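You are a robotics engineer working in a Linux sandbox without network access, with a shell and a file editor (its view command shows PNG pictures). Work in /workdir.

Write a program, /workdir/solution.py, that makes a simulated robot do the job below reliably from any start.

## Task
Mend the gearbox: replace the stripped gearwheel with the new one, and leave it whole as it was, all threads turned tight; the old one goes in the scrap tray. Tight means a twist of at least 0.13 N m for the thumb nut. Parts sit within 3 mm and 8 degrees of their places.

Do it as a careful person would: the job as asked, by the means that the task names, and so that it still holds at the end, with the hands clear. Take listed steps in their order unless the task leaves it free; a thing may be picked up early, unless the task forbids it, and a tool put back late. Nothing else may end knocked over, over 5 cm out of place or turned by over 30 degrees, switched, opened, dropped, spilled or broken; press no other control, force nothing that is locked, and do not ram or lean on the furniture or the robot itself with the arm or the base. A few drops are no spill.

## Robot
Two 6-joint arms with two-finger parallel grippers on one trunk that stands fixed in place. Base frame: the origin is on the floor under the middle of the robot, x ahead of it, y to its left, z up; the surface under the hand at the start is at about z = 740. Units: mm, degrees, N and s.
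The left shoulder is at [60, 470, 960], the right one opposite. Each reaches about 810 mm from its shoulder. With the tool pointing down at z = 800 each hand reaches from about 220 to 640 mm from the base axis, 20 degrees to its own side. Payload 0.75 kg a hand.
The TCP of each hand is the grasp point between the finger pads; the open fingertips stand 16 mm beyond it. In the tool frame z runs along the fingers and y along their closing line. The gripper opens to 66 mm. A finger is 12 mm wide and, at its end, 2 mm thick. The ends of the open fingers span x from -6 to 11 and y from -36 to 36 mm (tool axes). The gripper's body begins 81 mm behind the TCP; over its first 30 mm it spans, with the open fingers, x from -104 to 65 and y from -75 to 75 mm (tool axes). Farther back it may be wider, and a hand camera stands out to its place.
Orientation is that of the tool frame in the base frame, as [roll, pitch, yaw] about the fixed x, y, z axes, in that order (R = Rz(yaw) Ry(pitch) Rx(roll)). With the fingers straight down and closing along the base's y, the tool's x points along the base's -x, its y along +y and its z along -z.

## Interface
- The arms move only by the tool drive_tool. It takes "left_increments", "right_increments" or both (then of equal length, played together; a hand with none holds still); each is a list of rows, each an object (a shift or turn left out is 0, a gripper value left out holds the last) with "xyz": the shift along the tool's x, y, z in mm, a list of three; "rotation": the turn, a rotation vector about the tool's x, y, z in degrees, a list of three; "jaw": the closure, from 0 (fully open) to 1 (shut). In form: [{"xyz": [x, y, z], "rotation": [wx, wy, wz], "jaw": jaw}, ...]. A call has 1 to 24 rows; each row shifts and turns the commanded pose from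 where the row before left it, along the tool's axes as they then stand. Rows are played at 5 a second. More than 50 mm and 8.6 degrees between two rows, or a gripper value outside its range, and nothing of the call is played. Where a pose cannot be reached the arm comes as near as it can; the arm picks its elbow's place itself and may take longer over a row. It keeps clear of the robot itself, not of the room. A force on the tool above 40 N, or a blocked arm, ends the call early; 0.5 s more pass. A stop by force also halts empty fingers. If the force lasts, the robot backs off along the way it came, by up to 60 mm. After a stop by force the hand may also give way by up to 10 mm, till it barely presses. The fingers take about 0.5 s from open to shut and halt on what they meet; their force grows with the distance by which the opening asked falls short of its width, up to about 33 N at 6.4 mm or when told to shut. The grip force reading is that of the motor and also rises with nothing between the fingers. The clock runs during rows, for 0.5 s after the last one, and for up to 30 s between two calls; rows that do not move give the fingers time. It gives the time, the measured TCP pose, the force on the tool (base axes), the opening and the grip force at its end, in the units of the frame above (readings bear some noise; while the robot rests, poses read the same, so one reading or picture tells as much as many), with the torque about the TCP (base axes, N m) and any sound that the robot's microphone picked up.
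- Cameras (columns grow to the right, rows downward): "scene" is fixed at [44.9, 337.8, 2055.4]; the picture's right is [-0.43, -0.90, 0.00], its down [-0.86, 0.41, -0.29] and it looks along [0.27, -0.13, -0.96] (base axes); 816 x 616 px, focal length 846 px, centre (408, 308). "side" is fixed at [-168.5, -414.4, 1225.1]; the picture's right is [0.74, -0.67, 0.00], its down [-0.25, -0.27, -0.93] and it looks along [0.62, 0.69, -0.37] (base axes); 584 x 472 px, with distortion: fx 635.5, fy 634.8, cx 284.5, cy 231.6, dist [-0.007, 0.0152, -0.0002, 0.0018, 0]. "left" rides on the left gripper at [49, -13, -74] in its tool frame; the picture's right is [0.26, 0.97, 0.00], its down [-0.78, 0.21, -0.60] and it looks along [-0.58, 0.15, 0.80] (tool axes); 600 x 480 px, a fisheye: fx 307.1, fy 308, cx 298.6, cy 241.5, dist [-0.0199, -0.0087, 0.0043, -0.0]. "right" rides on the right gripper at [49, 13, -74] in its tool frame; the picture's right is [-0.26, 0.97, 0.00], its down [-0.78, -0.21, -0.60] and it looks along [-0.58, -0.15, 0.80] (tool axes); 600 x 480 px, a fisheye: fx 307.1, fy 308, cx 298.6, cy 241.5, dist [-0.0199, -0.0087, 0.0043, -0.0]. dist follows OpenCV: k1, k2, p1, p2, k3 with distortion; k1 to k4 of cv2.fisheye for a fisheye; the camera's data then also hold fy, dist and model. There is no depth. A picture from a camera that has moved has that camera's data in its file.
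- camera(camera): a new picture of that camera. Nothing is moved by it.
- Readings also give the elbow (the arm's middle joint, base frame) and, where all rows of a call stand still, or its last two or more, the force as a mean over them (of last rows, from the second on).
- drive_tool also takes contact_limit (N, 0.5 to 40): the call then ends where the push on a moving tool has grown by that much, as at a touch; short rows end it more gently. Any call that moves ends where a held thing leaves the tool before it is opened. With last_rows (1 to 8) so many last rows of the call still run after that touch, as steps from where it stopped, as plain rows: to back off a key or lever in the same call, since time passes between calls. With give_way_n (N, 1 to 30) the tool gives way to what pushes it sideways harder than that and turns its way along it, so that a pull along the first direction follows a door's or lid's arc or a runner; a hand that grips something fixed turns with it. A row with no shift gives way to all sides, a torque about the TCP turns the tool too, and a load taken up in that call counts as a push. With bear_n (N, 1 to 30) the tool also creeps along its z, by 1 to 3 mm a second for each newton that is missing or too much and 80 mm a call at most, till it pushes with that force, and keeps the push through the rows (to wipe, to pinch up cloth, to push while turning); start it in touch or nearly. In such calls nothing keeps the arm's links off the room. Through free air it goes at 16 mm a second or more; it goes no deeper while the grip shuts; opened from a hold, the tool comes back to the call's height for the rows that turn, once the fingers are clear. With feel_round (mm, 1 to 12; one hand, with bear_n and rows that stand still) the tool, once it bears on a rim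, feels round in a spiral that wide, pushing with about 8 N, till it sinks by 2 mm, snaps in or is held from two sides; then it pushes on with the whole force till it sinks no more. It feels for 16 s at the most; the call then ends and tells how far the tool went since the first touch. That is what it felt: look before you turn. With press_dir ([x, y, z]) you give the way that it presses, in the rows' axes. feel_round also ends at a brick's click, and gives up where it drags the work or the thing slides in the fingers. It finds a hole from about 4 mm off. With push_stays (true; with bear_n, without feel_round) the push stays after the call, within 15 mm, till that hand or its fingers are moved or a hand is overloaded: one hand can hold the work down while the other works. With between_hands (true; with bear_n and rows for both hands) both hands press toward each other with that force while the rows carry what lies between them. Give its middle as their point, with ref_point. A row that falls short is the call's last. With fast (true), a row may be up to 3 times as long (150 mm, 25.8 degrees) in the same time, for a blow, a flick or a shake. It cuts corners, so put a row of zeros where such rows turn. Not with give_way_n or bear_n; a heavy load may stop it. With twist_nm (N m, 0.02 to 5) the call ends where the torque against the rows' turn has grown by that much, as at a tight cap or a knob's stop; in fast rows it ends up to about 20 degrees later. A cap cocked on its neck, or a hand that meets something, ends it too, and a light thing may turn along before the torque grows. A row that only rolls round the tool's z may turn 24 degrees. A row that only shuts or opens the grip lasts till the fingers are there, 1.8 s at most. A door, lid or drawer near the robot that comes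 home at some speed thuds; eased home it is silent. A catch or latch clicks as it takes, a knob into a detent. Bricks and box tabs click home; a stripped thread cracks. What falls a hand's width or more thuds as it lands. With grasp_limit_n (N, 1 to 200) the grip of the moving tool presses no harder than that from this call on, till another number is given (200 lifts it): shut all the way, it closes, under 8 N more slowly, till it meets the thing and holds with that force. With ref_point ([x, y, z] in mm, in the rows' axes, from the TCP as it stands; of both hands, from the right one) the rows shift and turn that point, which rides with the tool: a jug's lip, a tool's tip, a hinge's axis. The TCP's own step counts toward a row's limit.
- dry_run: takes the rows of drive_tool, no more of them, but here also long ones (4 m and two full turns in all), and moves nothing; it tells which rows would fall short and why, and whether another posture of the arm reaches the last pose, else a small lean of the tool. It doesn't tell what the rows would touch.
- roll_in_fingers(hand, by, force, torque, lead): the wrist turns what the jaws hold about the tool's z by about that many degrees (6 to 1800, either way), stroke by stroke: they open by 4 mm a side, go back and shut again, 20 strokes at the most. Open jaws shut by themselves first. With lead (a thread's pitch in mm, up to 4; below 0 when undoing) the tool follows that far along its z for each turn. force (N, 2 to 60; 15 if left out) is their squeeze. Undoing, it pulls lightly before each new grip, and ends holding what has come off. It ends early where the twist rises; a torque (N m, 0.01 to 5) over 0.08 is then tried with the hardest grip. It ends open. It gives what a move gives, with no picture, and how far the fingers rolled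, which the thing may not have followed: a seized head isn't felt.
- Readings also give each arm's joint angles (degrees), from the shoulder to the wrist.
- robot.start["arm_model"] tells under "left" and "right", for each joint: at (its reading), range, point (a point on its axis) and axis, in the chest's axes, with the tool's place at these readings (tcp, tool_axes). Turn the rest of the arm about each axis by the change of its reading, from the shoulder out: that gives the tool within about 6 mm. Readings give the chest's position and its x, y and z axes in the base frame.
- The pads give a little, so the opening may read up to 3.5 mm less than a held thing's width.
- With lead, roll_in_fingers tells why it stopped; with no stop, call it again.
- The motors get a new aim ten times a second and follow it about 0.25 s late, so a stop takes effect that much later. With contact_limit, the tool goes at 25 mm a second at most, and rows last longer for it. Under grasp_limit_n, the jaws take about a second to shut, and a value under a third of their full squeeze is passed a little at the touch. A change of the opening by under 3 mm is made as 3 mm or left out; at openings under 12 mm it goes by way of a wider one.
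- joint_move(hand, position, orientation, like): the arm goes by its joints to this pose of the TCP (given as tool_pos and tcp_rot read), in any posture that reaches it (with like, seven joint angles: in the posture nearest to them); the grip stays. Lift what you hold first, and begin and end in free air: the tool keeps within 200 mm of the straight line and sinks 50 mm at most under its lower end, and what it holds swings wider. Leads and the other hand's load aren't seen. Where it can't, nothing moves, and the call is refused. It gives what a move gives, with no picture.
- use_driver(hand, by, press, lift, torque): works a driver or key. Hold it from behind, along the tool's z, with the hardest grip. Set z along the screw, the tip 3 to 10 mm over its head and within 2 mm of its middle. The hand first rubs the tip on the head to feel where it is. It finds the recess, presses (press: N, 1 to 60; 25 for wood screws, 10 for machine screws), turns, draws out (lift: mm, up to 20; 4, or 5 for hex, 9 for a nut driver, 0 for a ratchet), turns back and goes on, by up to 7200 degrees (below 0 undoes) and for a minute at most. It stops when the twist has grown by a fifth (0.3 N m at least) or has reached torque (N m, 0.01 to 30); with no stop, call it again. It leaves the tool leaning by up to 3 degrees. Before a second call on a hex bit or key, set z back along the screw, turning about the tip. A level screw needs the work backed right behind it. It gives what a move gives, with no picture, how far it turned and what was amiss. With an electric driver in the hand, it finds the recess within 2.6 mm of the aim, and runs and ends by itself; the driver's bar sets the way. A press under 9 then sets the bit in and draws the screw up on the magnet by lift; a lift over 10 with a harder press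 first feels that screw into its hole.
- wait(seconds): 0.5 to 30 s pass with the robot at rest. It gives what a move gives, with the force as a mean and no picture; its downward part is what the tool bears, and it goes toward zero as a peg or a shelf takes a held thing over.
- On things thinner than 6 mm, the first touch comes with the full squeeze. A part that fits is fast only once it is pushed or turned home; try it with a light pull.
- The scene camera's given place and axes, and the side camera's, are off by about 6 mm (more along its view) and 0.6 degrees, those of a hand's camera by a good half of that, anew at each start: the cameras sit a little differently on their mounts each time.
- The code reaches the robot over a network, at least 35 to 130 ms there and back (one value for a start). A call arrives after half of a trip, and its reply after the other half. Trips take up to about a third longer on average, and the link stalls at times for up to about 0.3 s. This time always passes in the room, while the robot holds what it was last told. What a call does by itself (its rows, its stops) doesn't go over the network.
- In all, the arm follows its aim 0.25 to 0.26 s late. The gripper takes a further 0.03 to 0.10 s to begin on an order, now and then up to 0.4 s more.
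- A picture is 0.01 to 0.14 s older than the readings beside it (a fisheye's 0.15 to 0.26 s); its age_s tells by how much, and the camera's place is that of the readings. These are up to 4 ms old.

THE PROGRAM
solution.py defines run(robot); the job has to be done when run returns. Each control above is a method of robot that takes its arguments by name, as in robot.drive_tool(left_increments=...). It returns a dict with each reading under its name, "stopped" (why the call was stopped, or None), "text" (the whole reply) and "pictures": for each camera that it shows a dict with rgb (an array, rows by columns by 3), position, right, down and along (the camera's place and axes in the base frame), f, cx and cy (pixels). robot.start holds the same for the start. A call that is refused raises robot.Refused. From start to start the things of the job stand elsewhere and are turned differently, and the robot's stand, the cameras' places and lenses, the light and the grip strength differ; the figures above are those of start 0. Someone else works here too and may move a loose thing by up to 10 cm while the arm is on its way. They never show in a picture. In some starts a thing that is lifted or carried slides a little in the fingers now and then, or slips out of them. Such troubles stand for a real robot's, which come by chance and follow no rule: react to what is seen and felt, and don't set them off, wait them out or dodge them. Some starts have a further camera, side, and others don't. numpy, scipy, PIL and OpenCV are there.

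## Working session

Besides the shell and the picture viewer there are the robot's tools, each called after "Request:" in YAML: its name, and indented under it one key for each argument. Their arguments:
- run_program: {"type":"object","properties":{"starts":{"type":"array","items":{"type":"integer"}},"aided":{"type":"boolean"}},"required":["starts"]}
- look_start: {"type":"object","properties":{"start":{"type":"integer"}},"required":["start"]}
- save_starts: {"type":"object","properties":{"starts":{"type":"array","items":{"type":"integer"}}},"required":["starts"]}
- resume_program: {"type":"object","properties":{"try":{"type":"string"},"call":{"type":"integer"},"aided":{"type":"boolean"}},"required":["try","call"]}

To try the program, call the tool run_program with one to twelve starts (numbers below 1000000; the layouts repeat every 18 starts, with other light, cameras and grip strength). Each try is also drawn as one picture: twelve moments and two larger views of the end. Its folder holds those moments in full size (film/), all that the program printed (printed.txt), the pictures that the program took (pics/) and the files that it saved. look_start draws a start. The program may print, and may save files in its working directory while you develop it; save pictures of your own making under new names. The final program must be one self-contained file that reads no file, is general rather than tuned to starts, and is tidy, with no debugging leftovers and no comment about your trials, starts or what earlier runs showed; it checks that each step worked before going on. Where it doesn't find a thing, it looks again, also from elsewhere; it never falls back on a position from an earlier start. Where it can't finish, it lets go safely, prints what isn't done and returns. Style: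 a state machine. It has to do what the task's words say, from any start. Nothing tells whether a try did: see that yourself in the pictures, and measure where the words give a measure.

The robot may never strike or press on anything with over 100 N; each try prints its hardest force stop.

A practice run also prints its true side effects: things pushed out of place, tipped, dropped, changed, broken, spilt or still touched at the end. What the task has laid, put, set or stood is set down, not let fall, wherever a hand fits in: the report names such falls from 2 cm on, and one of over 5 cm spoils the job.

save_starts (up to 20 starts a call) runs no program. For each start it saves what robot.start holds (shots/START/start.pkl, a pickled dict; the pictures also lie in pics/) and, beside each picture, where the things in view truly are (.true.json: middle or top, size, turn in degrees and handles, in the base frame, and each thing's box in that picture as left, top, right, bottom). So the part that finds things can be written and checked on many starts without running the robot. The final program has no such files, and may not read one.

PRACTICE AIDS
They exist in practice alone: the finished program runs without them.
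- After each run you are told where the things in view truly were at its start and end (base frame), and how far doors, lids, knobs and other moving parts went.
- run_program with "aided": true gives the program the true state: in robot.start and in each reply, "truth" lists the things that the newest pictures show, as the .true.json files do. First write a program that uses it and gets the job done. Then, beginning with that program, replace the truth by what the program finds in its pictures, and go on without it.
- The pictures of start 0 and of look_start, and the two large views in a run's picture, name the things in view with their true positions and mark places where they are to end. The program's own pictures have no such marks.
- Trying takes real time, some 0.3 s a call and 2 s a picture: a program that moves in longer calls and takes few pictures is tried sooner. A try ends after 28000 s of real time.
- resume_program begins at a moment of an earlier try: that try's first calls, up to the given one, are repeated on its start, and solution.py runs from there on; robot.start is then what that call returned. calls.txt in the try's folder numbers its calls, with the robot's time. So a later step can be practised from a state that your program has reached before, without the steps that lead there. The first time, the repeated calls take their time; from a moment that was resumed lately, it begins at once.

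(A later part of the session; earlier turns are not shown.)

View /tmp/m0.png

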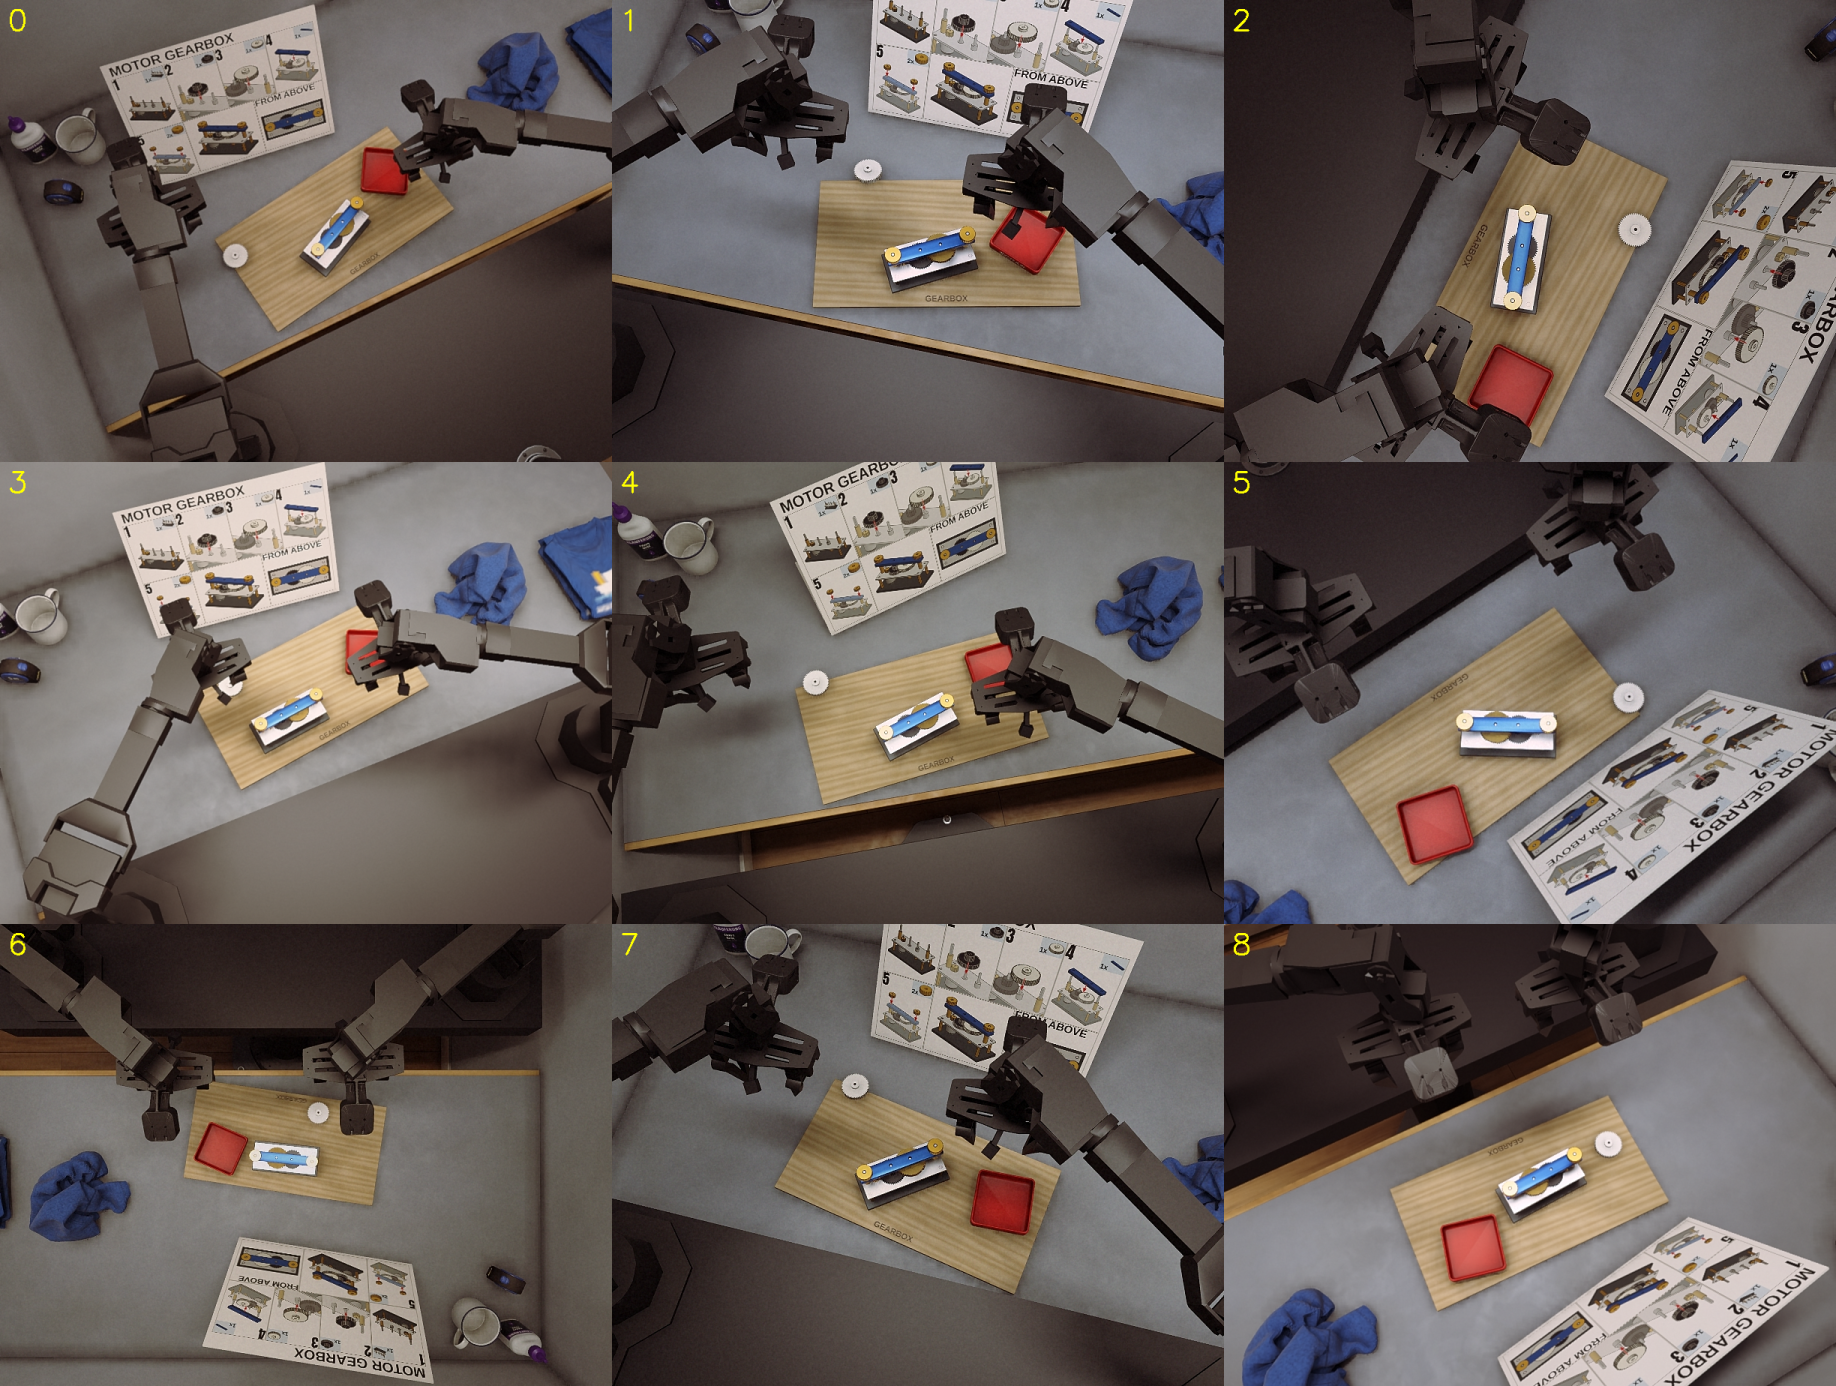

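View /tmp/m1.png

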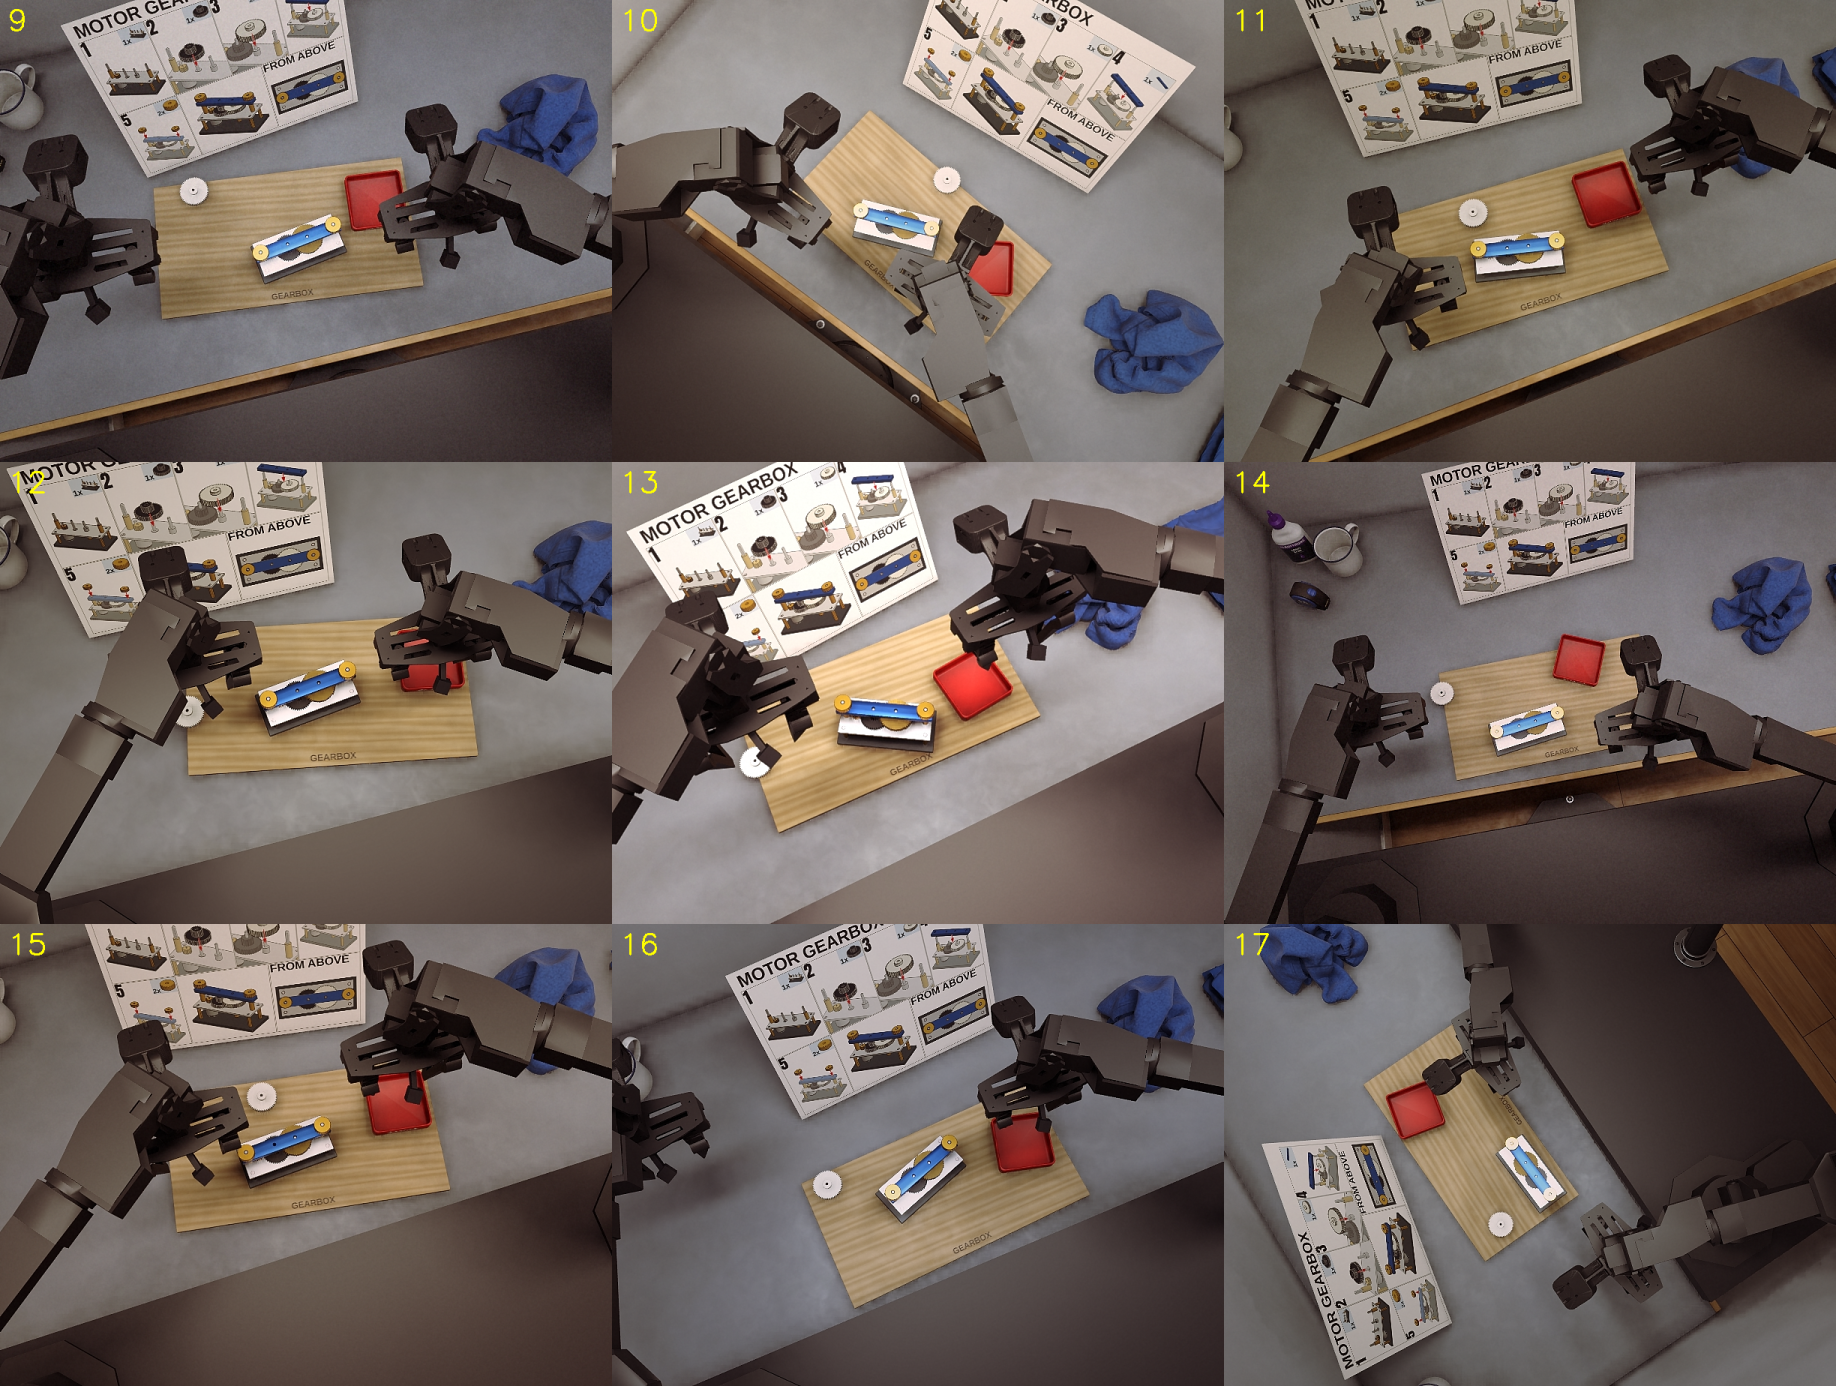

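```bash
cd /workdir; python3 -c "
import json,pickle
for i in range(18):
    s=pickle.load(open(f'shots/{i}/start.pkl','rb'))
    t=json.load(open(f'shots/{i}/pics/000_scene.true.json'))['things']
    print('---',i,list(s['pictures']),s['left_tool_pos'],s['right_tool_pos'],s['chest position'], s['pictures']['scene']['position'], s['pictures']['scene']['f'])
    for x in t:
        if 'centre' in x and 'size' in x: print('   ',x['name'],x['centre'],x['size'],x.get('yaw'))
"
```

```text
--- 0 ['scene', 'right', 'left', 'side'] [394.7, 412.6, 1094.7] [347.8, -53.9, 977.8] [0.0, 0.1, 960.0] [  44.9  337.8 2055.4] 846.2
    gearbox bed [357.0, 122.0, 799.0] [156.0, 72.0, 101.0] -65.0
    idler gear [350.0, 137.0, 809.0] [43.0, 43.0, 21.0] -65.0
    gearwheel [414.0, 327.0, 757.0] [49.0, 49.0, 16.0] 135.0
    bearing bar [357.0, 122.0, 831.0] [146.0, 22.0, 10.0] -65.0
    thumb nut [330.0, 178.0, 843.0] [26.0, 26.0, 14.0] -65.0
    thumb nut [383.0, 66.0, 843.0] [26.0, 26.0, 14.0] -65.0
    stripped gearwheel [364.0, 106.0, 817.0] [49.0, 49.0, 16.0] -65.0
    scrap tray [445.0, -42.0, 760.0] [100.0, 100.0, 22.0] 149.0
    gearbox work board [388.0, 107.0, 744.0] [460.0, 240.0, 9.0] -81.0
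--- 1 ['scene', 'right', 'left', 'side'] [359.5, 212.9, 1051.9] [339.4, -93.3, 1032.9] [-0.2, 0.0, 960.1] [  59.   -31.2 1688.1] 744.3
    gearbox bed [343.0, 23.0, 799.0] [156.0, 72.0, 101.0] -62.0
    idler gear [335.0, 38.0, 809.0] [43.0, 43.0, 21.0] -62.0
    gearwheel [495.0, 170.0, 753.0] [49.0, 49.0, 16.0] -170.0
    bearing bar [343.0, 23.0, 831.0] [146.0, 22.0, 10.0] -62.0
    thumb nut [314.0, 78.0, 843.0] [26.0, 26.0, 14.0] -62.0
    thumb nut [372.0, -32.0, 843.0] [26.0, 26.0, 14.0] -62.0
    stripped gearwheel [351.0, 8.0, 817.0] [49.0, 49.0, 16.0] -62.0
    scrap tray [419.0, -137.0, 760.0] [100.0, 100.0, 22.0] -113.0
    gearbox work board [389.0, 4.0, 744.0] [460.0, 240.0, 9.0] -78.0
    gearbox leaflet [719.0, -9.0, 873.0] [420.0, 193.0, 265.0] -91.0
--- 2 ['scene', 'right', 'left', 'side'] [260.9, 124.3, 1081.2] [324.1, -140.3, 1061.7] [0.1, 0.1, 959.9] [ 395.1  -25.  1749. ] 846.2
    gearbox bed [351.0, 24.0, 799.0] [156.0, 72.0, 101.0] -75.0
    idler gear [346.0, 41.0, 809.0] [43.0, 43.0, 21.0] -75.0
    gearwheel [490.0, 141.0, 757.0] [49.0, 49.0, 16.0] -158.0
    bearing bar [351.0, 24.0, 831.0] [146.0, 22.0, 10.0] -75.0
    thumb nut [334.0, 84.0, 843.0] [26.0, 26.0, 14.0] -75.0
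    thumb nut [367.0, -35.0, 843.0] [26.0, 26.0, 14.0] -75.0
    stripped gearwheel [355.0, 8.0, 817.0] [49.0, 49.0, 16.0] -75.0
    scrap tray [417.0, -156.0, 760.0] [100.0, 100.0, 22.0] -91.0
    gearbox work board [381.0, 13.0, 744.0] [460.0, 240.0, 9.0] -91.0
--- 3 ['scene', 'right', 'left', 'side'] [369.7, 194.2, 1033.6] [269.4, -101.8, 1057.2] [-0.0, -0.0, 960.0] [  -7.6  174.8 2036.2] 846.2
    gearbox bed [337.0, 58.0, 799.0] [156.0, 72.0, 101.0] -82.0
    idler gear [335.0, 75.0, 809.0] [43.0, 43.0, 21.0] -82.0
    gearwheel [460.0, 145.0, 757.0] [49.0, 49.0, 16.0] 149.0
    bearing bar [337.0, 58.0, 831.0] [146.0, 22.0, 10.0] -82.0
    thumb nut [329.0, 120.0, 843.0] [26.0, 26.0, 14.0] -82.0
    thumb nut [346.0, -3.0, 843.0] [26.0, 26.0, 14.0] -82.0
    stripped gearwheel [340.0, 42.0, 817.0] [49.0, 49.0, 16.0] -82.0
    scrap tray [417.0, -159.0, 760.0] [100.0, 100.0, 22.0] 156.0
    gearbox work board [391.0, -10.0, 744.0] [460.0, 240.0, 9.0] -82.0
    gearbox leaflet [702.0, 39.0, 873.0] [420.0, 193.0, 265.0] -95.0
--- 4 ['scene', 'right', 'left', 'side'] [438.3, 348.8, 1041.1] [344.7, -71.3, 978.0] [0.0, -0.1, 960.0] [ 193.4  105.8 1745.4] 684.4
    gearbox bed [390.0, 69.0, 799.0] [156.0, 72.0, 101.0] -71.0
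    idler gear [385.0, 85.0, 809.0] [43.0, 43.0, 21.0] -71.0
    gearwheel [512.0, 254.0, 757.0] [49.0, 49.0, 16.0] -129.0
    bearing bar [390.0, 69.0, 831.0] [146.0, 22.0, 10.0] -71.0
    thumb nut [371.0, 128.0, 843.0] [26.0, 26.0, 14.0] -71.0
    thumb nut [410.0, 10.0, 843.0] [26.0, 26.0, 14.0] -71.0
    stripped gearwheel [396.0, 53.0, 817.0] [49.0, 49.0, 16.0] -71.0
    scrap tray [479.0, -106.0, 760.0] [100.0, 100.0, 22.0] -83.0
    gearbox work board [419.0, 56.0, 744.0] [460.0, 240.0, 9.0] -83.0
--- 5 ['scene', 'right', 'left', 'side'] [341.9, 239.4, 1043.9] [276.9, -80.5, 1050.5] [0.1, -0.0, 960.0] [ 595.   -31.3 1693.1] 779.1
    gearbox bed [422.0, 58.0, 799.0] [156.0, 72.0, 101.0] -128.0
    idler gear [433.0, 71.0, 809.0] [43.0, 43.0, 21.0] -128.0
    gearwheel [489.0, 256.0, 757.0] [49.0, 49.0, 16.0] -156.0
    bearing bar [422.0, 58.0, 831.0] [146.0, 22.0, 10.0] -128.0
    thumb nut [460.0, 107.0, 843.0] [26.0, 26.0, 14.0] -128.0
    thumb nut [385.0, 9.0, 843.0] [26.0, 26.0, 14.0] -128.0
    stripped gearwheel [412.0, 44.0, 817.0] [49.0, 49.0, 16.0] -128.0
    gearbox work board [402.0, 26.0, 744.0] [460.0, 240.0, 9.0] -90.0
    scrap tray [472.0, -118.0, 760.0] [100.0, 100.0, 22.0] -108.0
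    gearbox leaflet [653.0, 168.0, 873.0] [420.0, 193.0, 265.0] -90.0
--- 6 ['scene', 'right', 'left', 'side'] [316.5, 157.5, 1044.0] [325.0, -136.9, 1014.5] [0.1, -0.0, 960.1] [ 468.4   89.6 1787.8] 569.7
    gearbox bed [466.0, 35.0, 799.0] [156.0, 72.0, 101.0] -96.0
    idler gear [467.0, 52.0, 809.0] [43.0, 43.0, 21.0] -96.0
    gearwheel [356.0, 112.0, 757.0] [49.0, 49.0, 16.0] -20.0
    bearing bar [466.0, 35.0, 831.0] [146.0, 22.0, 10.0] -96.0
    thumb nut [472.0, 97.0, 843.0] [26.0, 26.0, 14.0] -96.0
    thumb nut [459.0, -26.0, 843.0] [26.0, 26.0, 14.0] -96.0
    stripped gearwheel [464.0, 18.0, 817.0] [49.0, 49.0, 16.0] -96.0
    scrap tray [442.0, -119.0, 760.0] [100.0, 100.0, 22.0] -114.0
    gearbox work board [426.0, 32.0, 744.0] [460.0, 240.0, 9.0] -98.0
--- 7 ['scene', 'right', 'left', 'side'] [359.1, 275.7, 1017.6] [349.8, -44.8, 1004.1] [0.2, -0.1, 959.9] [6.710e+01 8.000e-01 1.682e+03] 729.6
    gearbox bed [347.0, 99.0, 799.0] [156.0, 72.0, 101.0] -55.0
    idler gear [337.0, 112.0, 809.0] [43.0, 43.0, 21.0] -55.0
    gearwheel [501.0, 230.0, 757.0] [49.0, 49.0, 16.0] -21.0
    bearing bar [347.0, 99.0, 831.0] [146.0, 22.0, 10.0] -55.0
    thumb nut [311.0, 149.0, 843.0] [26.0, 26.0, 14.0] -55.0
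    thumb nut [383.0, 48.0, 843.0] [26.0, 26.0, 14.0] -55.0
    stripped gearwheel [357.0, 85.0, 817.0] [49.0, 49.0, 16.0] -55.0
    scrap tray [341.0, -84.0, 760.0] [100.0, 100.0, 22.0] 92.0
    gearbox work board [352.0, 70.0, 744.0] [460.0, 240.0, 9.0] -101.0
    gearbox leaflet [696.0, 15.0, 873.0] [420.0, 193.0, 265.0] -96.0
--- 8 ['scene', 'right', 'left', 'side'] [311.7, 166.9, 1059.5] [283.3, -52.9, 1061.8] [0.2, 0.1, 960.1] [ 646.5  -73.  1645.2] 670.3
    gearbox bed [427.0, 67.0, 799.0] [156.0, 72.0, 101.0] -89.0
    idler gear [427.0, 84.0, 809.0] [43.0, 43.0, 21.0] -89.0
    gearwheel [412.0, 219.0, 757.0] [49.0, 49.0, 16.0] -49.0
    bearing bar [427.0, 67.0, 831.0] [146.0, 22.0, 10.0] -89.0
    thumb nut [426.0, 129.0, 843.0] [26.0, 26.0, 14.0] -89.0
    thumb nut [429.0, 5.0, 843.0] [26.0, 26.0, 14.0] -89.0
    stripped gearwheel [428.0, 50.0, 817.0] [49.0, 49.0, 16.0] -89.0
    gearbox work board [430.0, 40.0, 744.0] [460.0, 240.0, 9.0] -92.0
    scrap tray [472.0, -93.0, 760.0] [100.0, 100.0, 22.0] 166.0
--- 9 ['scene', 'right', 'left', 'side'] [356.9, 281.7, 1092.5] [339.0, -94.8, 1017.1] [0.0, 0.1, 960.0] [ 224.3   87.4 1682.3] 702.3
    gearbox bed [402.0, 69.0, 799.0] [156.0, 72.0, 101.0] -81.0
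    idler gear [400.0, 86.0, 809.0] [43.0, 43.0, 21.0] -81.0
    gearwheel [550.0, 230.0, 757.0] [49.0, 49.0, 16.0] 35.0
    bearing bar [402.0, 69.0, 831.0] [146.0, 22.0, 10.0] -81.0
    thumb nut [393.0, 130.0, 843.0] [26.0, 26.0, 14.0] -81.0
    thumb nut [411.0, 8.0, 843.0] [26.0, 26.0, 14.0] -81.0
    stripped gearwheel [405.0, 52.0, 817.0] [49.0, 49.0, 16.0] -81.0
    scrap tray [457.0, -85.0, 760.0] [100.0, 100.0, 22.0] -96.0
    gearbox work board [434.0, 86.0, 744.0] [460.0, 240.0, 9.0] -96.0
--- 10 ['scene', 'right', 'left', 'side'] [311.1, 169.0, 1075.6] [346.3, -62.3, 978.1] [0.0, 0.1, 960.0] [ 291.7  -44.1 1712.8] 698.5
    gearbox bed [412.0, 80.0, 799.0] [156.0, 72.0, 101.0] -68.0
    idler gear [406.0, 96.0, 809.0] [43.0, 43.0, 21.0] -68.0
    gearwheel [543.0, 60.0, 757.0] [49.0, 49.0, 16.0] -173.0
    bearing bar [412.0, 80.0, 831.0] [146.0, 22.0, 10.0] -68.0
    thumb nut [389.0, 138.0, 843.0] [26.0, 26.0, 14.0] -68.0
    thumb nut [435.0, 23.0, 843.0] [26.0, 26.0, 14.0] -68.0
    stripped gearwheel [419.0, 65.0, 817.0] [49.0, 49.0, 16.0] -68.0
    scrap tray [448.0, -94.0, 760.0] [100.0, 100.0, 22.0] 33.0
    gearbox work board [431.0, 47.0, 744.0] [460.0, 240.0, 9.0] -95.0
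    gearbox leaflet [765.0, 44.0, 873.0] [420.0, 193.0, 265.0] -86.0
--- 11 ['scene', 'right', 'left', 'side'] [343.0, 238.5, 1011.0] [389.1, -148.4, 978.6] [0.0, -0.2, 959.9] [ 206.6  130.3 1700.9] 736.0
    gearbox bed [407.0, 74.0, 799.0] [156.0, 72.0, 101.0] -104.0
    idler gear [411.0, 91.0, 809.0] [43.0, 43.0, 21.0] -104.0
    gearwheel [510.0, 122.0, 757.0] [49.0, 49.0, 16.0] -79.0
    bearing bar [406.0, 74.0, 831.0] [146.0, 22.0, 10.0] -104.0
    thumb nut [422.0, 134.0, 843.0] [26.0, 26.0, 14.0] -104.0
    thumb nut [391.0, 14.0, 843.0] [26.0, 26.0, 14.0] -104.0
    stripped gearwheel [402.0, 58.0, 817.0] [49.0, 49.0, 16.0] -104.0
    scrap tray [459.0, -111.0, 760.0] [100.0, 100.0, 22.0] -93.0
    gearbox work board [428.0, 59.0, 744.0] [460.0, 240.0, 9.0] -93.0
--- 12 ['scene', 'right', 'left', 'side'] [361.9, 208.7, 1042.8] [345.0, -70.6, 978.2] [0.0, 0.0, 960.1] [ 153.4  135.6 1736.5] 846.2
    gearbox bed [384.0, 77.0, 799.0] [156.0, 72.0, 101.0] -83.0
    idler gear [382.0, 94.0, 809.0] [43.0, 43.0, 21.0] -83.0
    gearwheel [411.0, 267.0, 757.0] [49.0, 49.0, 16.0] 91.0
    bearing bar [384.0, 77.0, 831.0] [146.0, 22.0, 10.0] -83.0
    thumb nut [377.0, 139.0, 843.0] [26.0, 26.0, 14.0] -83.0
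    thumb nut [392.0, 15.0, 843.0] [26.0, 26.0, 14.0] -83.0
    stripped gearwheel [386.0, 60.0, 817.0] [49.0, 49.0, 16.0] -83.0
    scrap tray [398.0, -131.0, 760.0] [100.0, 100.0, 22.0] -100.0
    gearbox work board [389.0, 42.0, 744.0] [460.0, 240.0, 9.0] -100.0
    gearbox leaflet [671.0, 192.0, 873.0] [420.0, 193.0, 265.0] -90.0
--- 13 ['scene', 'right', 'left', 'side'] [320.2, 149.4, 1066.9] [318.3, -152.5, 1035.1] [-0.1, -0.1, 960.0] [  71.7   79.4 1642.1] 763.7
    gearbox bed [386.0, -8.0, 799.0] [156.0, 72.0, 101.0] -121.0
    idler gear [395.0, 7.0, 809.0] [43.0, 43.0, 21.0] -121.0
    gearwheel [422.0, 205.0, 757.0] [49.0, 49.0, 16.0] 141.0
    bearing bar [386.0, -8.0, 831.0] [146.0, 22.0, 10.0] -121.0
    thumb nut [418.0, 46.0, 843.0] [26.0, 26.0, 14.0] -121.0
    thumb nut [354.0, -61.0, 843.0] [26.0, 26.0, 14.0] -121.0
    stripped gearwheel [377.0, -22.0, 817.0] [49.0, 49.0, 16.0] -121.0
    scrap tray [395.0, -168.0, 760.0] [100.0, 100.0, 22.0] 6.0
    gearbox work board [421.0, -19.0, 744.0] [460.0, 240.0, 9.0] -91.0
    gearbox leaflet [684.0, 8.0, 873.0] [420.0, 193.0, 265.0] -83.0
--- 14 ['scene', 'right', 'left', 'side'] [352.2, 334.2, 1047.8] [285.3, -39.1, 1047.9] [0.1, -0.1, 960.0] [ 208.9  144.7 1771.5] 643.6
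    gearbox bed [368.0, 118.0, 799.0] [156.0, 72.0, 101.0] -82.0
    idler gear [366.0, 135.0, 809.0] [43.0, 43.0, 21.0] -82.0
    gearwheel [478.0, 288.0, 757.0] [49.0, 49.0, 16.0] 34.0
    bearing bar [368.0, 118.0, 831.0] [146.0, 22.0, 10.0] -82.0
    thumb nut [360.0, 180.0, 843.0] [26.0, 26.0, 14.0] -82.0
    thumb nut [376.0, 57.0, 843.0] [26.0, 26.0, 14.0] -82.0
    stripped gearwheel [370.0, 102.0, 817.0] [49.0, 49.0, 16.0] -82.0
    gearbox work board [416.0, 57.0, 744.0] [460.0, 240.0, 9.0] -88.0
    scrap tray [500.0, -20.0, 760.0] [100.0, 100.0, 22.0] -113.0
--- 15 ['scene', 'right', 'left', 'side'] [315.0, 159.6, 1039.1] [334.0, -111.9, 1027.2] [0.0, -0.1, 960.2] [ 120.3   85.3 1701.1] 776.3
    gearbox bed [348.0, 41.0, 799.0] [156.0, 72.0, 101.0] -87.0
    idler gear [347.0, 58.0, 809.0] [43.0, 43.0, 21.0] -87.0
    gearwheel [456.0, 52.0, 757.0] [49.0, 49.0, 16.0] -11.0
    bearing bar [348.0, 41.0, 831.0] [146.0, 22.0, 10.0] -87.0
    thumb nut [345.0, 102.0, 843.0] [26.0, 26.0, 14.0] -87.0
    thumb nut [351.0, -21.0, 843.0] [26.0, 26.0, 14.0] -87.0
    stripped gearwheel [349.0, 24.0, 817.0] [49.0, 49.0, 16.0] -87.0
    scrap tray [373.0, -165.0, 760.0] [100.0, 100.0, 22.0] -99.0
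    gearbox work board [360.0, 7.0, 744.0] [460.0, 240.0, 9.0] -99.0
    gearbox leaflet [666.0, 25.0, 873.0] [420.0, 193.0, 265.0] -99.0
--- 16 ['scene', 'right', 'left', 'side'] [443.1, 399.0, 1034.5] [345.4, -66.3, 978.1] [-0.1, 0.2, 960.1] [ 145.3  183.9 1729.1] 752.2
    gearbox bed [355.0, 87.0, 799.0] [156.0, 72.0, 101.0] -70.0
    idler gear [349.0, 103.0, 809.0] [43.0, 43.0, 21.0] -70.0
    gearwheel [410.0, 245.0, 757.0] [49.0, 49.0, 16.0] 40.0
    bearing bar [355.0, 87.0, 831.0] [146.0, 22.0, 10.0] -70.0
    thumb nut [334.0, 146.0, 843.0] [26.0, 26.0, 14.0] -70.0
    thumb nut [376.0, 29.0, 843.0] [26.0, 26.0, 14.0] -70.0
    stripped gearwheel [361.0, 71.0, 817.0] [49.0, 49.0, 16.0] -70.0
    scrap tray [349.0, -108.0, 760.0] [100.0, 100.0, 22.0] -14.0
    gearbox work board [325.0, 53.0, 744.0] [460.0, 240.0, 9.0] -87.0
    gearbox leaflet [662.0, 47.0, 873.0] [420.0, 193.0, 265.0] -85.0
    tape measure [650.0, 604.0, 773.0] [72.0, 32.0, 67.0] -115.0
    enamel mug [750.0, 514.0, 780.0] [118.0, 86.0, 80.0] -40.0
--- 17 ['scene', 'right', 'left', 'side'] [298.6, 403.4, 1052.7] [287.4, 16.1, 977.4] [0.1, 0.1, 959.9] [ 394.8  313.6 2075.9] 846.2
    gearbox bed [326.0, 200.0, 799.0] [156.0, 72.0, 101.0] -86.0
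    idler gear [325.0, 217.0, 809.0] [43.0, 43.0, 21.0] -86.0
    gearwheel [436.0, 254.0, 757.0] [49.0, 49.0, 16.0] -82.0
    bearing bar [326.0, 200.0, 831.0] [146.0, 22.0, 10.0] -86.0
    thumb nut [322.0, 262.0, 843.0] [26.0, 26.0, 14.0] -86.0
    thumb nut [330.0, 138.0, 843.0] [26.0, 26.0, 14.0] -86.0
    stripped gearwheel [327.0, 183.0, 817.0] [49.0, 49.0, 16.0] -86.0
    gearbox work board [395.0, 67.0, 744.0] [460.0, 240.0, 9.0] -88.0
    scrap tray [457.0, -46.0, 760.0] [100.0, 100.0, 22.0] -12.0
    gearbox leaflet [684.0, 144.0, 873.0] [420.0, 193.0, 265.0] -101.0
```

```bash
cd /workdir; python3 -c "
import pickle, numpy as np, cv2
def L(i,c): return pickle.load(open(f'shots/{i}/start.pkl','rb'))['pictures'][c]['rgb']
a=cv2.resize(L(13,'scene')[0:280,20:450],None,fx=3.5,fy=3.5,interpolation=cv2.INTER_CUBIC)
cv2.imwrite('/tmp/a.png',a[...,::-1])
ims=[cv2.resize(L(i,'side'),None,fx=1,fy=1) for i in range(9)]
g=np.vstack([np.hstack(ims[r*3:r*3+3]) for r in range(3)])
cv2.imwrite('/tmp/b.png',g[...,::-1])
"
```

```text
(no output)
```

View /tmp/a.png

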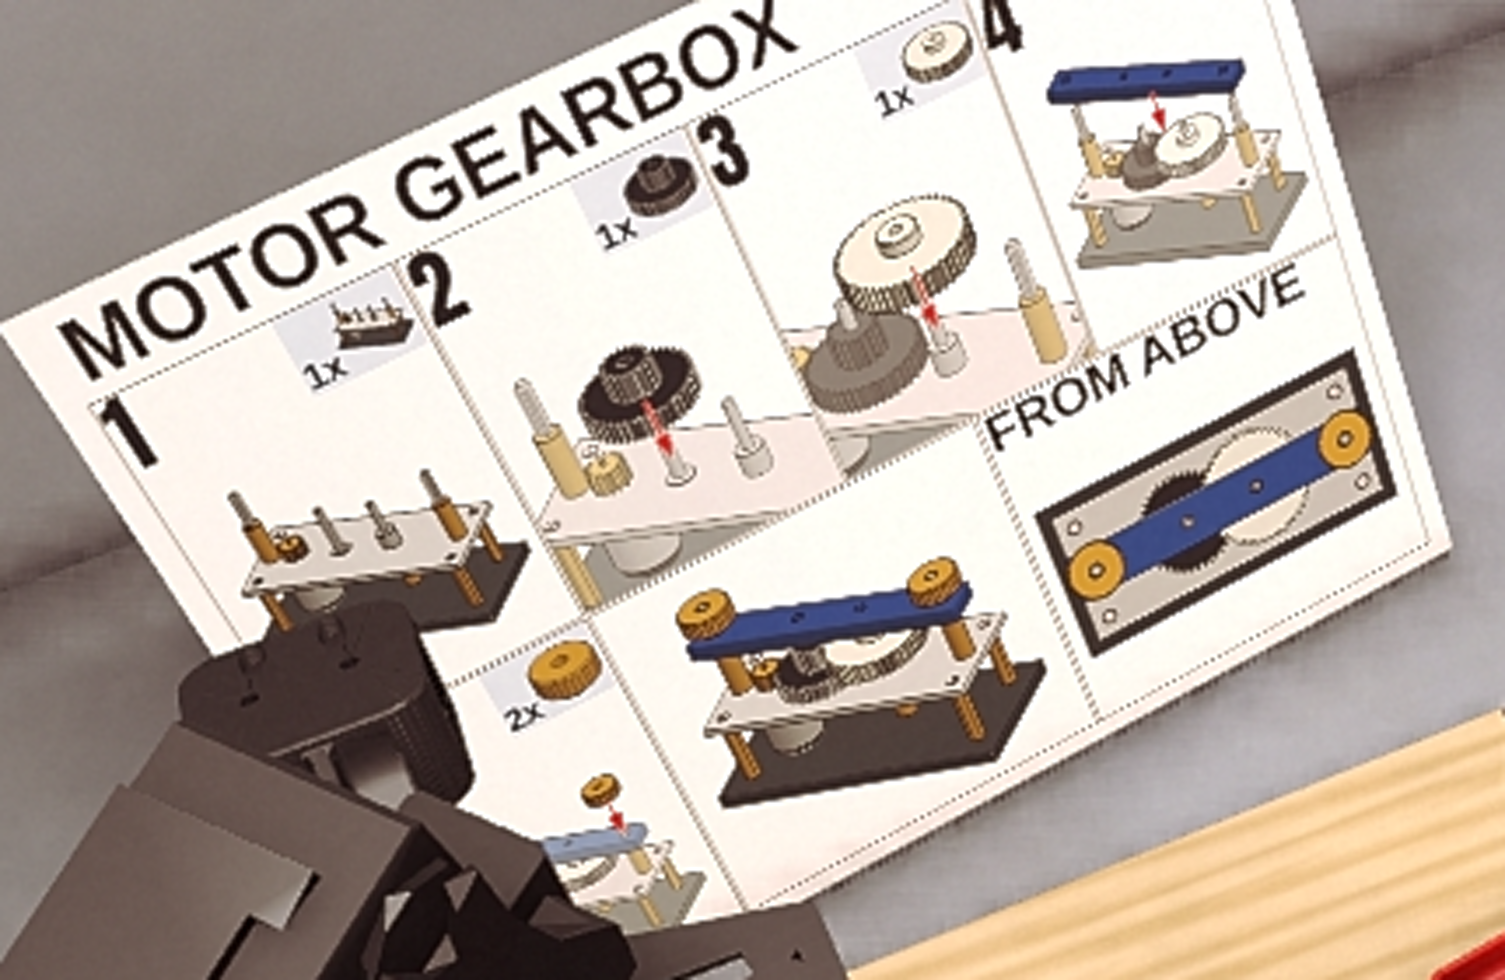

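View /tmp/b.png

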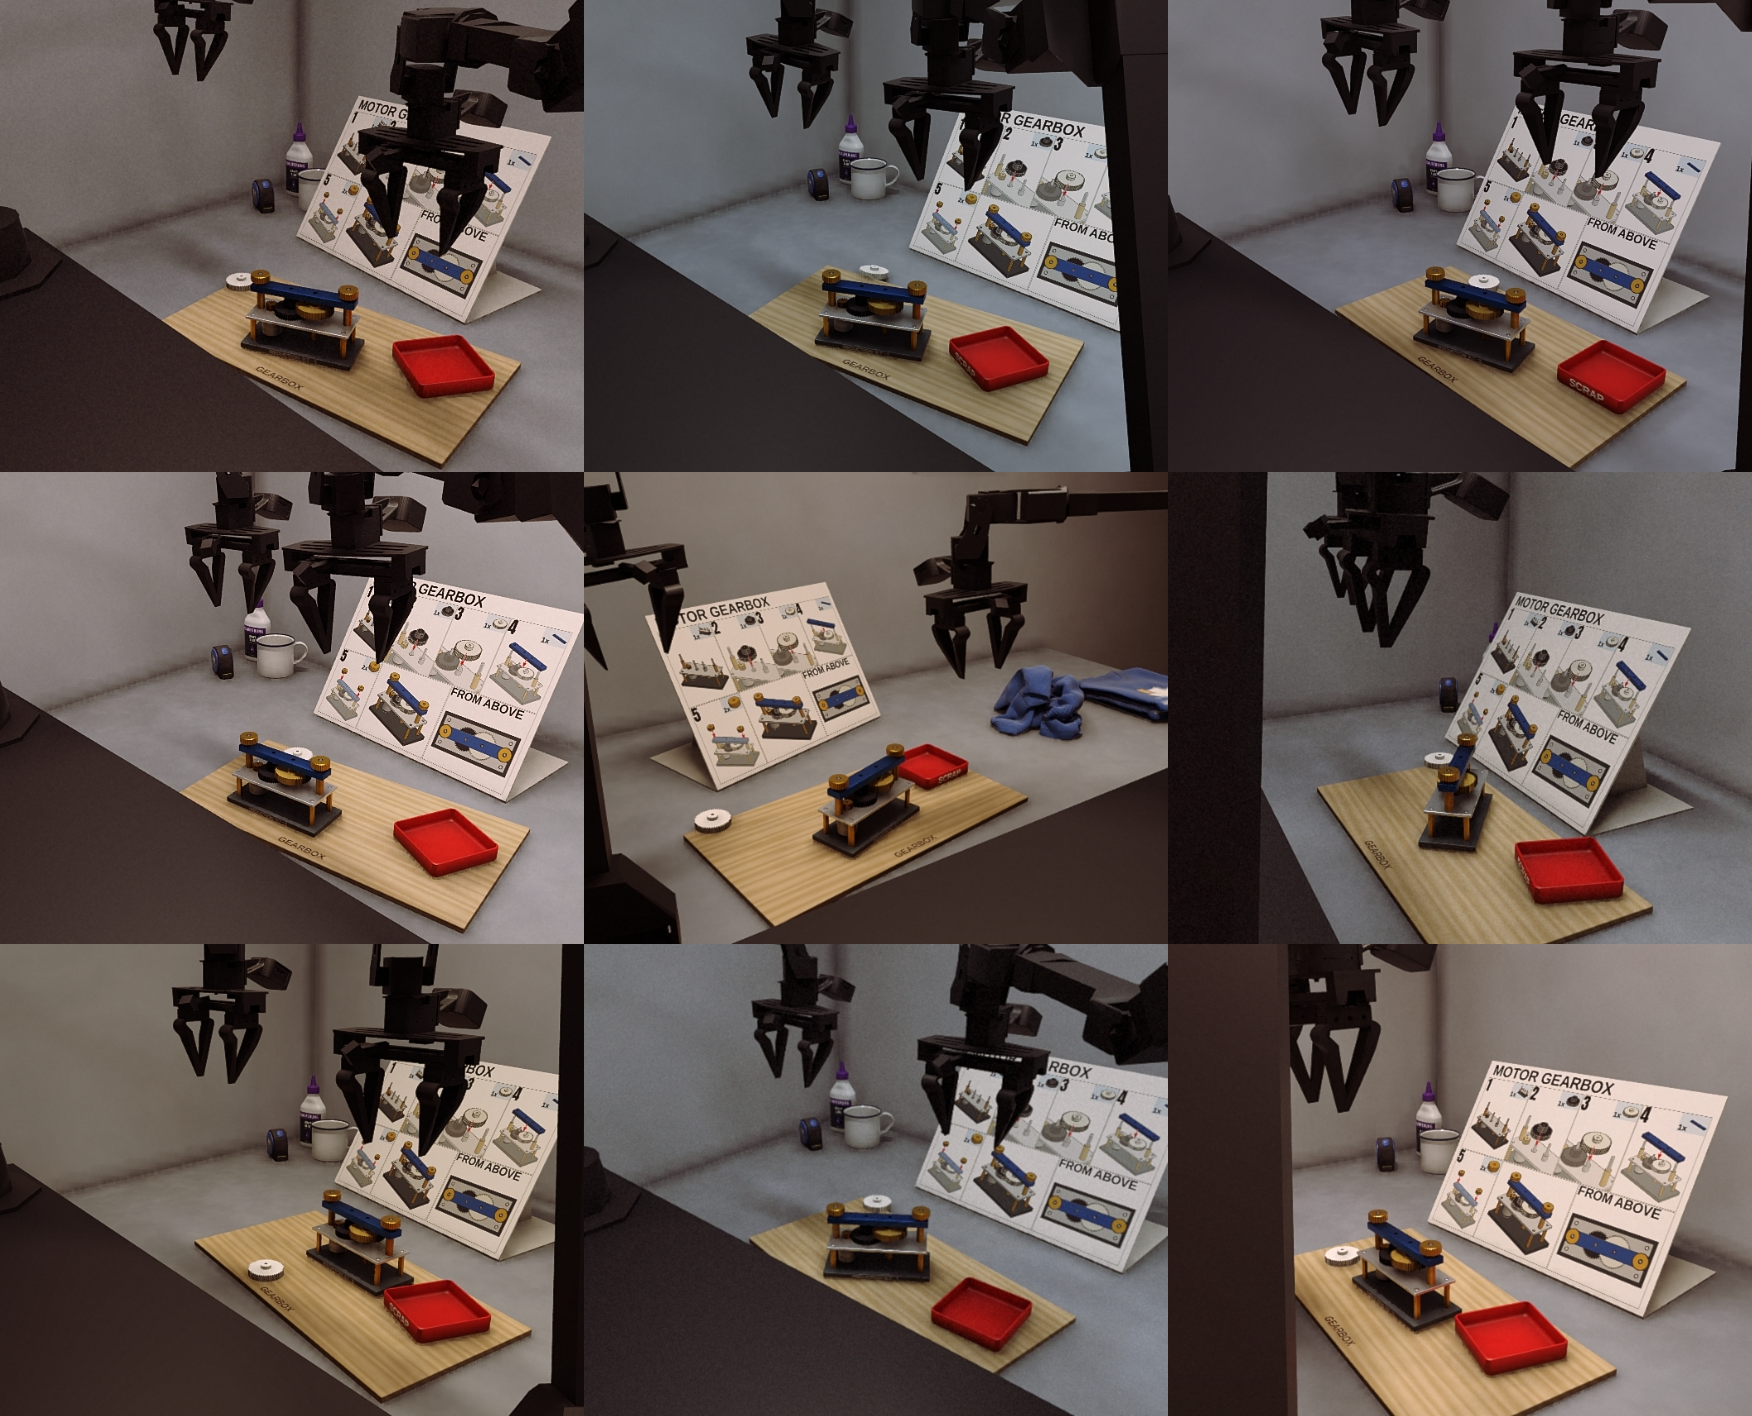

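```bash
mkdir -p /workdir/dev && cd /workdir && cat > solution.py <<'EOF'
import numpy as np, pickle, os, sys, time
from scipy.spatial.transform import Rotation as Rot
def pose(r,h):
    return np.array(r[h+'_tool_pos'],float), Rot.from_euler('xyz',r[h+'_tcp_rot'],degrees=True).as_matrix()
def down(yaw):
    return Rot.from_euler('z',yaw,degrees=True).as_matrix()@np.diag([-1.,1,-1])
def rows(p0,R0,p1,R1,step=30,ang=8):
    rv=Rot.from_matrix(R0.T@R1).as_rotvec(degrees=True)
    n=int(max(1,np.ceil(np.linalg.norm(p1-p0)/step),np.ceil(np.linalg.norm(rv)/ang)))
    out=[];R=R0
    for i in range(n):
        out.append({'xyz':list(R.T@(p1-p0)/n),'rotation':list(rv/n)})
        R=R@Rot.from_rotvec(rv/n,degrees=True).as_matrix()
    return out
def run(robot):
    print(os.getcwd(), os.listdir('.'), os.path.exists('/workdir/dev'))
    s=robot.start
    print(s.keys())
    T={}
    for t in s['truth']: T.setdefault(t['name'],[]).append(t)
    print(T.keys())
    c=np.array(T['gearbox bed'][0]['centre']); yaw=T['gearbox bed'][0]['yaw']
    log=[]
    h='left'
    p,R=pose(s,h)
    def go(p1,R1,pic=True,first=False):
        nonlocal p,R
        p1=np.array(p1,float)
        r=robot.drive_tool(**{h+'_increments':rows(p,R,p1,R1)+[{}]*2})
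        p,R=p1,R1
        pm,Rm=pose(r,h)
        print('cmd',p.round(1),'err',(pm-p).round(1),Rot.from_matrix(Rm@R.T).as_rotvec(degrees=True).round(2),r[h+'_force'],r['clock'],r['stopped'],list(r['pictures']))
        if first: print(r['text'])
        if pic:
            q=robot.camera(camera=h)
            if first: print(q['text'],q.keys(),q.get('truth'))
            log.append(q)
        return r
    go([c[0],c[1]+60,960],down(yaw+90),first=True)
    go([c[0],c[1],900],down(yaw+90))
    go([c[0],c[1],900],down(yaw+90),False)
    for k in range(6): go(p+[1,0,0],R,False)
    for k in range(8): go(p+[-1,0,0],R,False)
    for k in range(6): go(p+[0,1,0],R,False)
    for k in range(8): go(p+[0,-1,0],R,False)
    for k in range(6): go(p+[0,0,1],R,False)
    for k in range(8): go(p+[0,0,-1],R,False)
    go([c[0],c[1],885],down(yaw+45))
    go([c[0],c[1],885],down(yaw))
    n=np.array(T['thumb nut'][0]['centre'])
    go([n[0],n[1],885],down(yaw))
    go([n[0],n[1],885],down(yaw+90))
    log.append(robot.camera(camera='side'))
    log.append(robot.camera(camera='scene'))
    pickle.dump(log,open('log.pkl','wb'))
EOF
```

```text
(no output)
```

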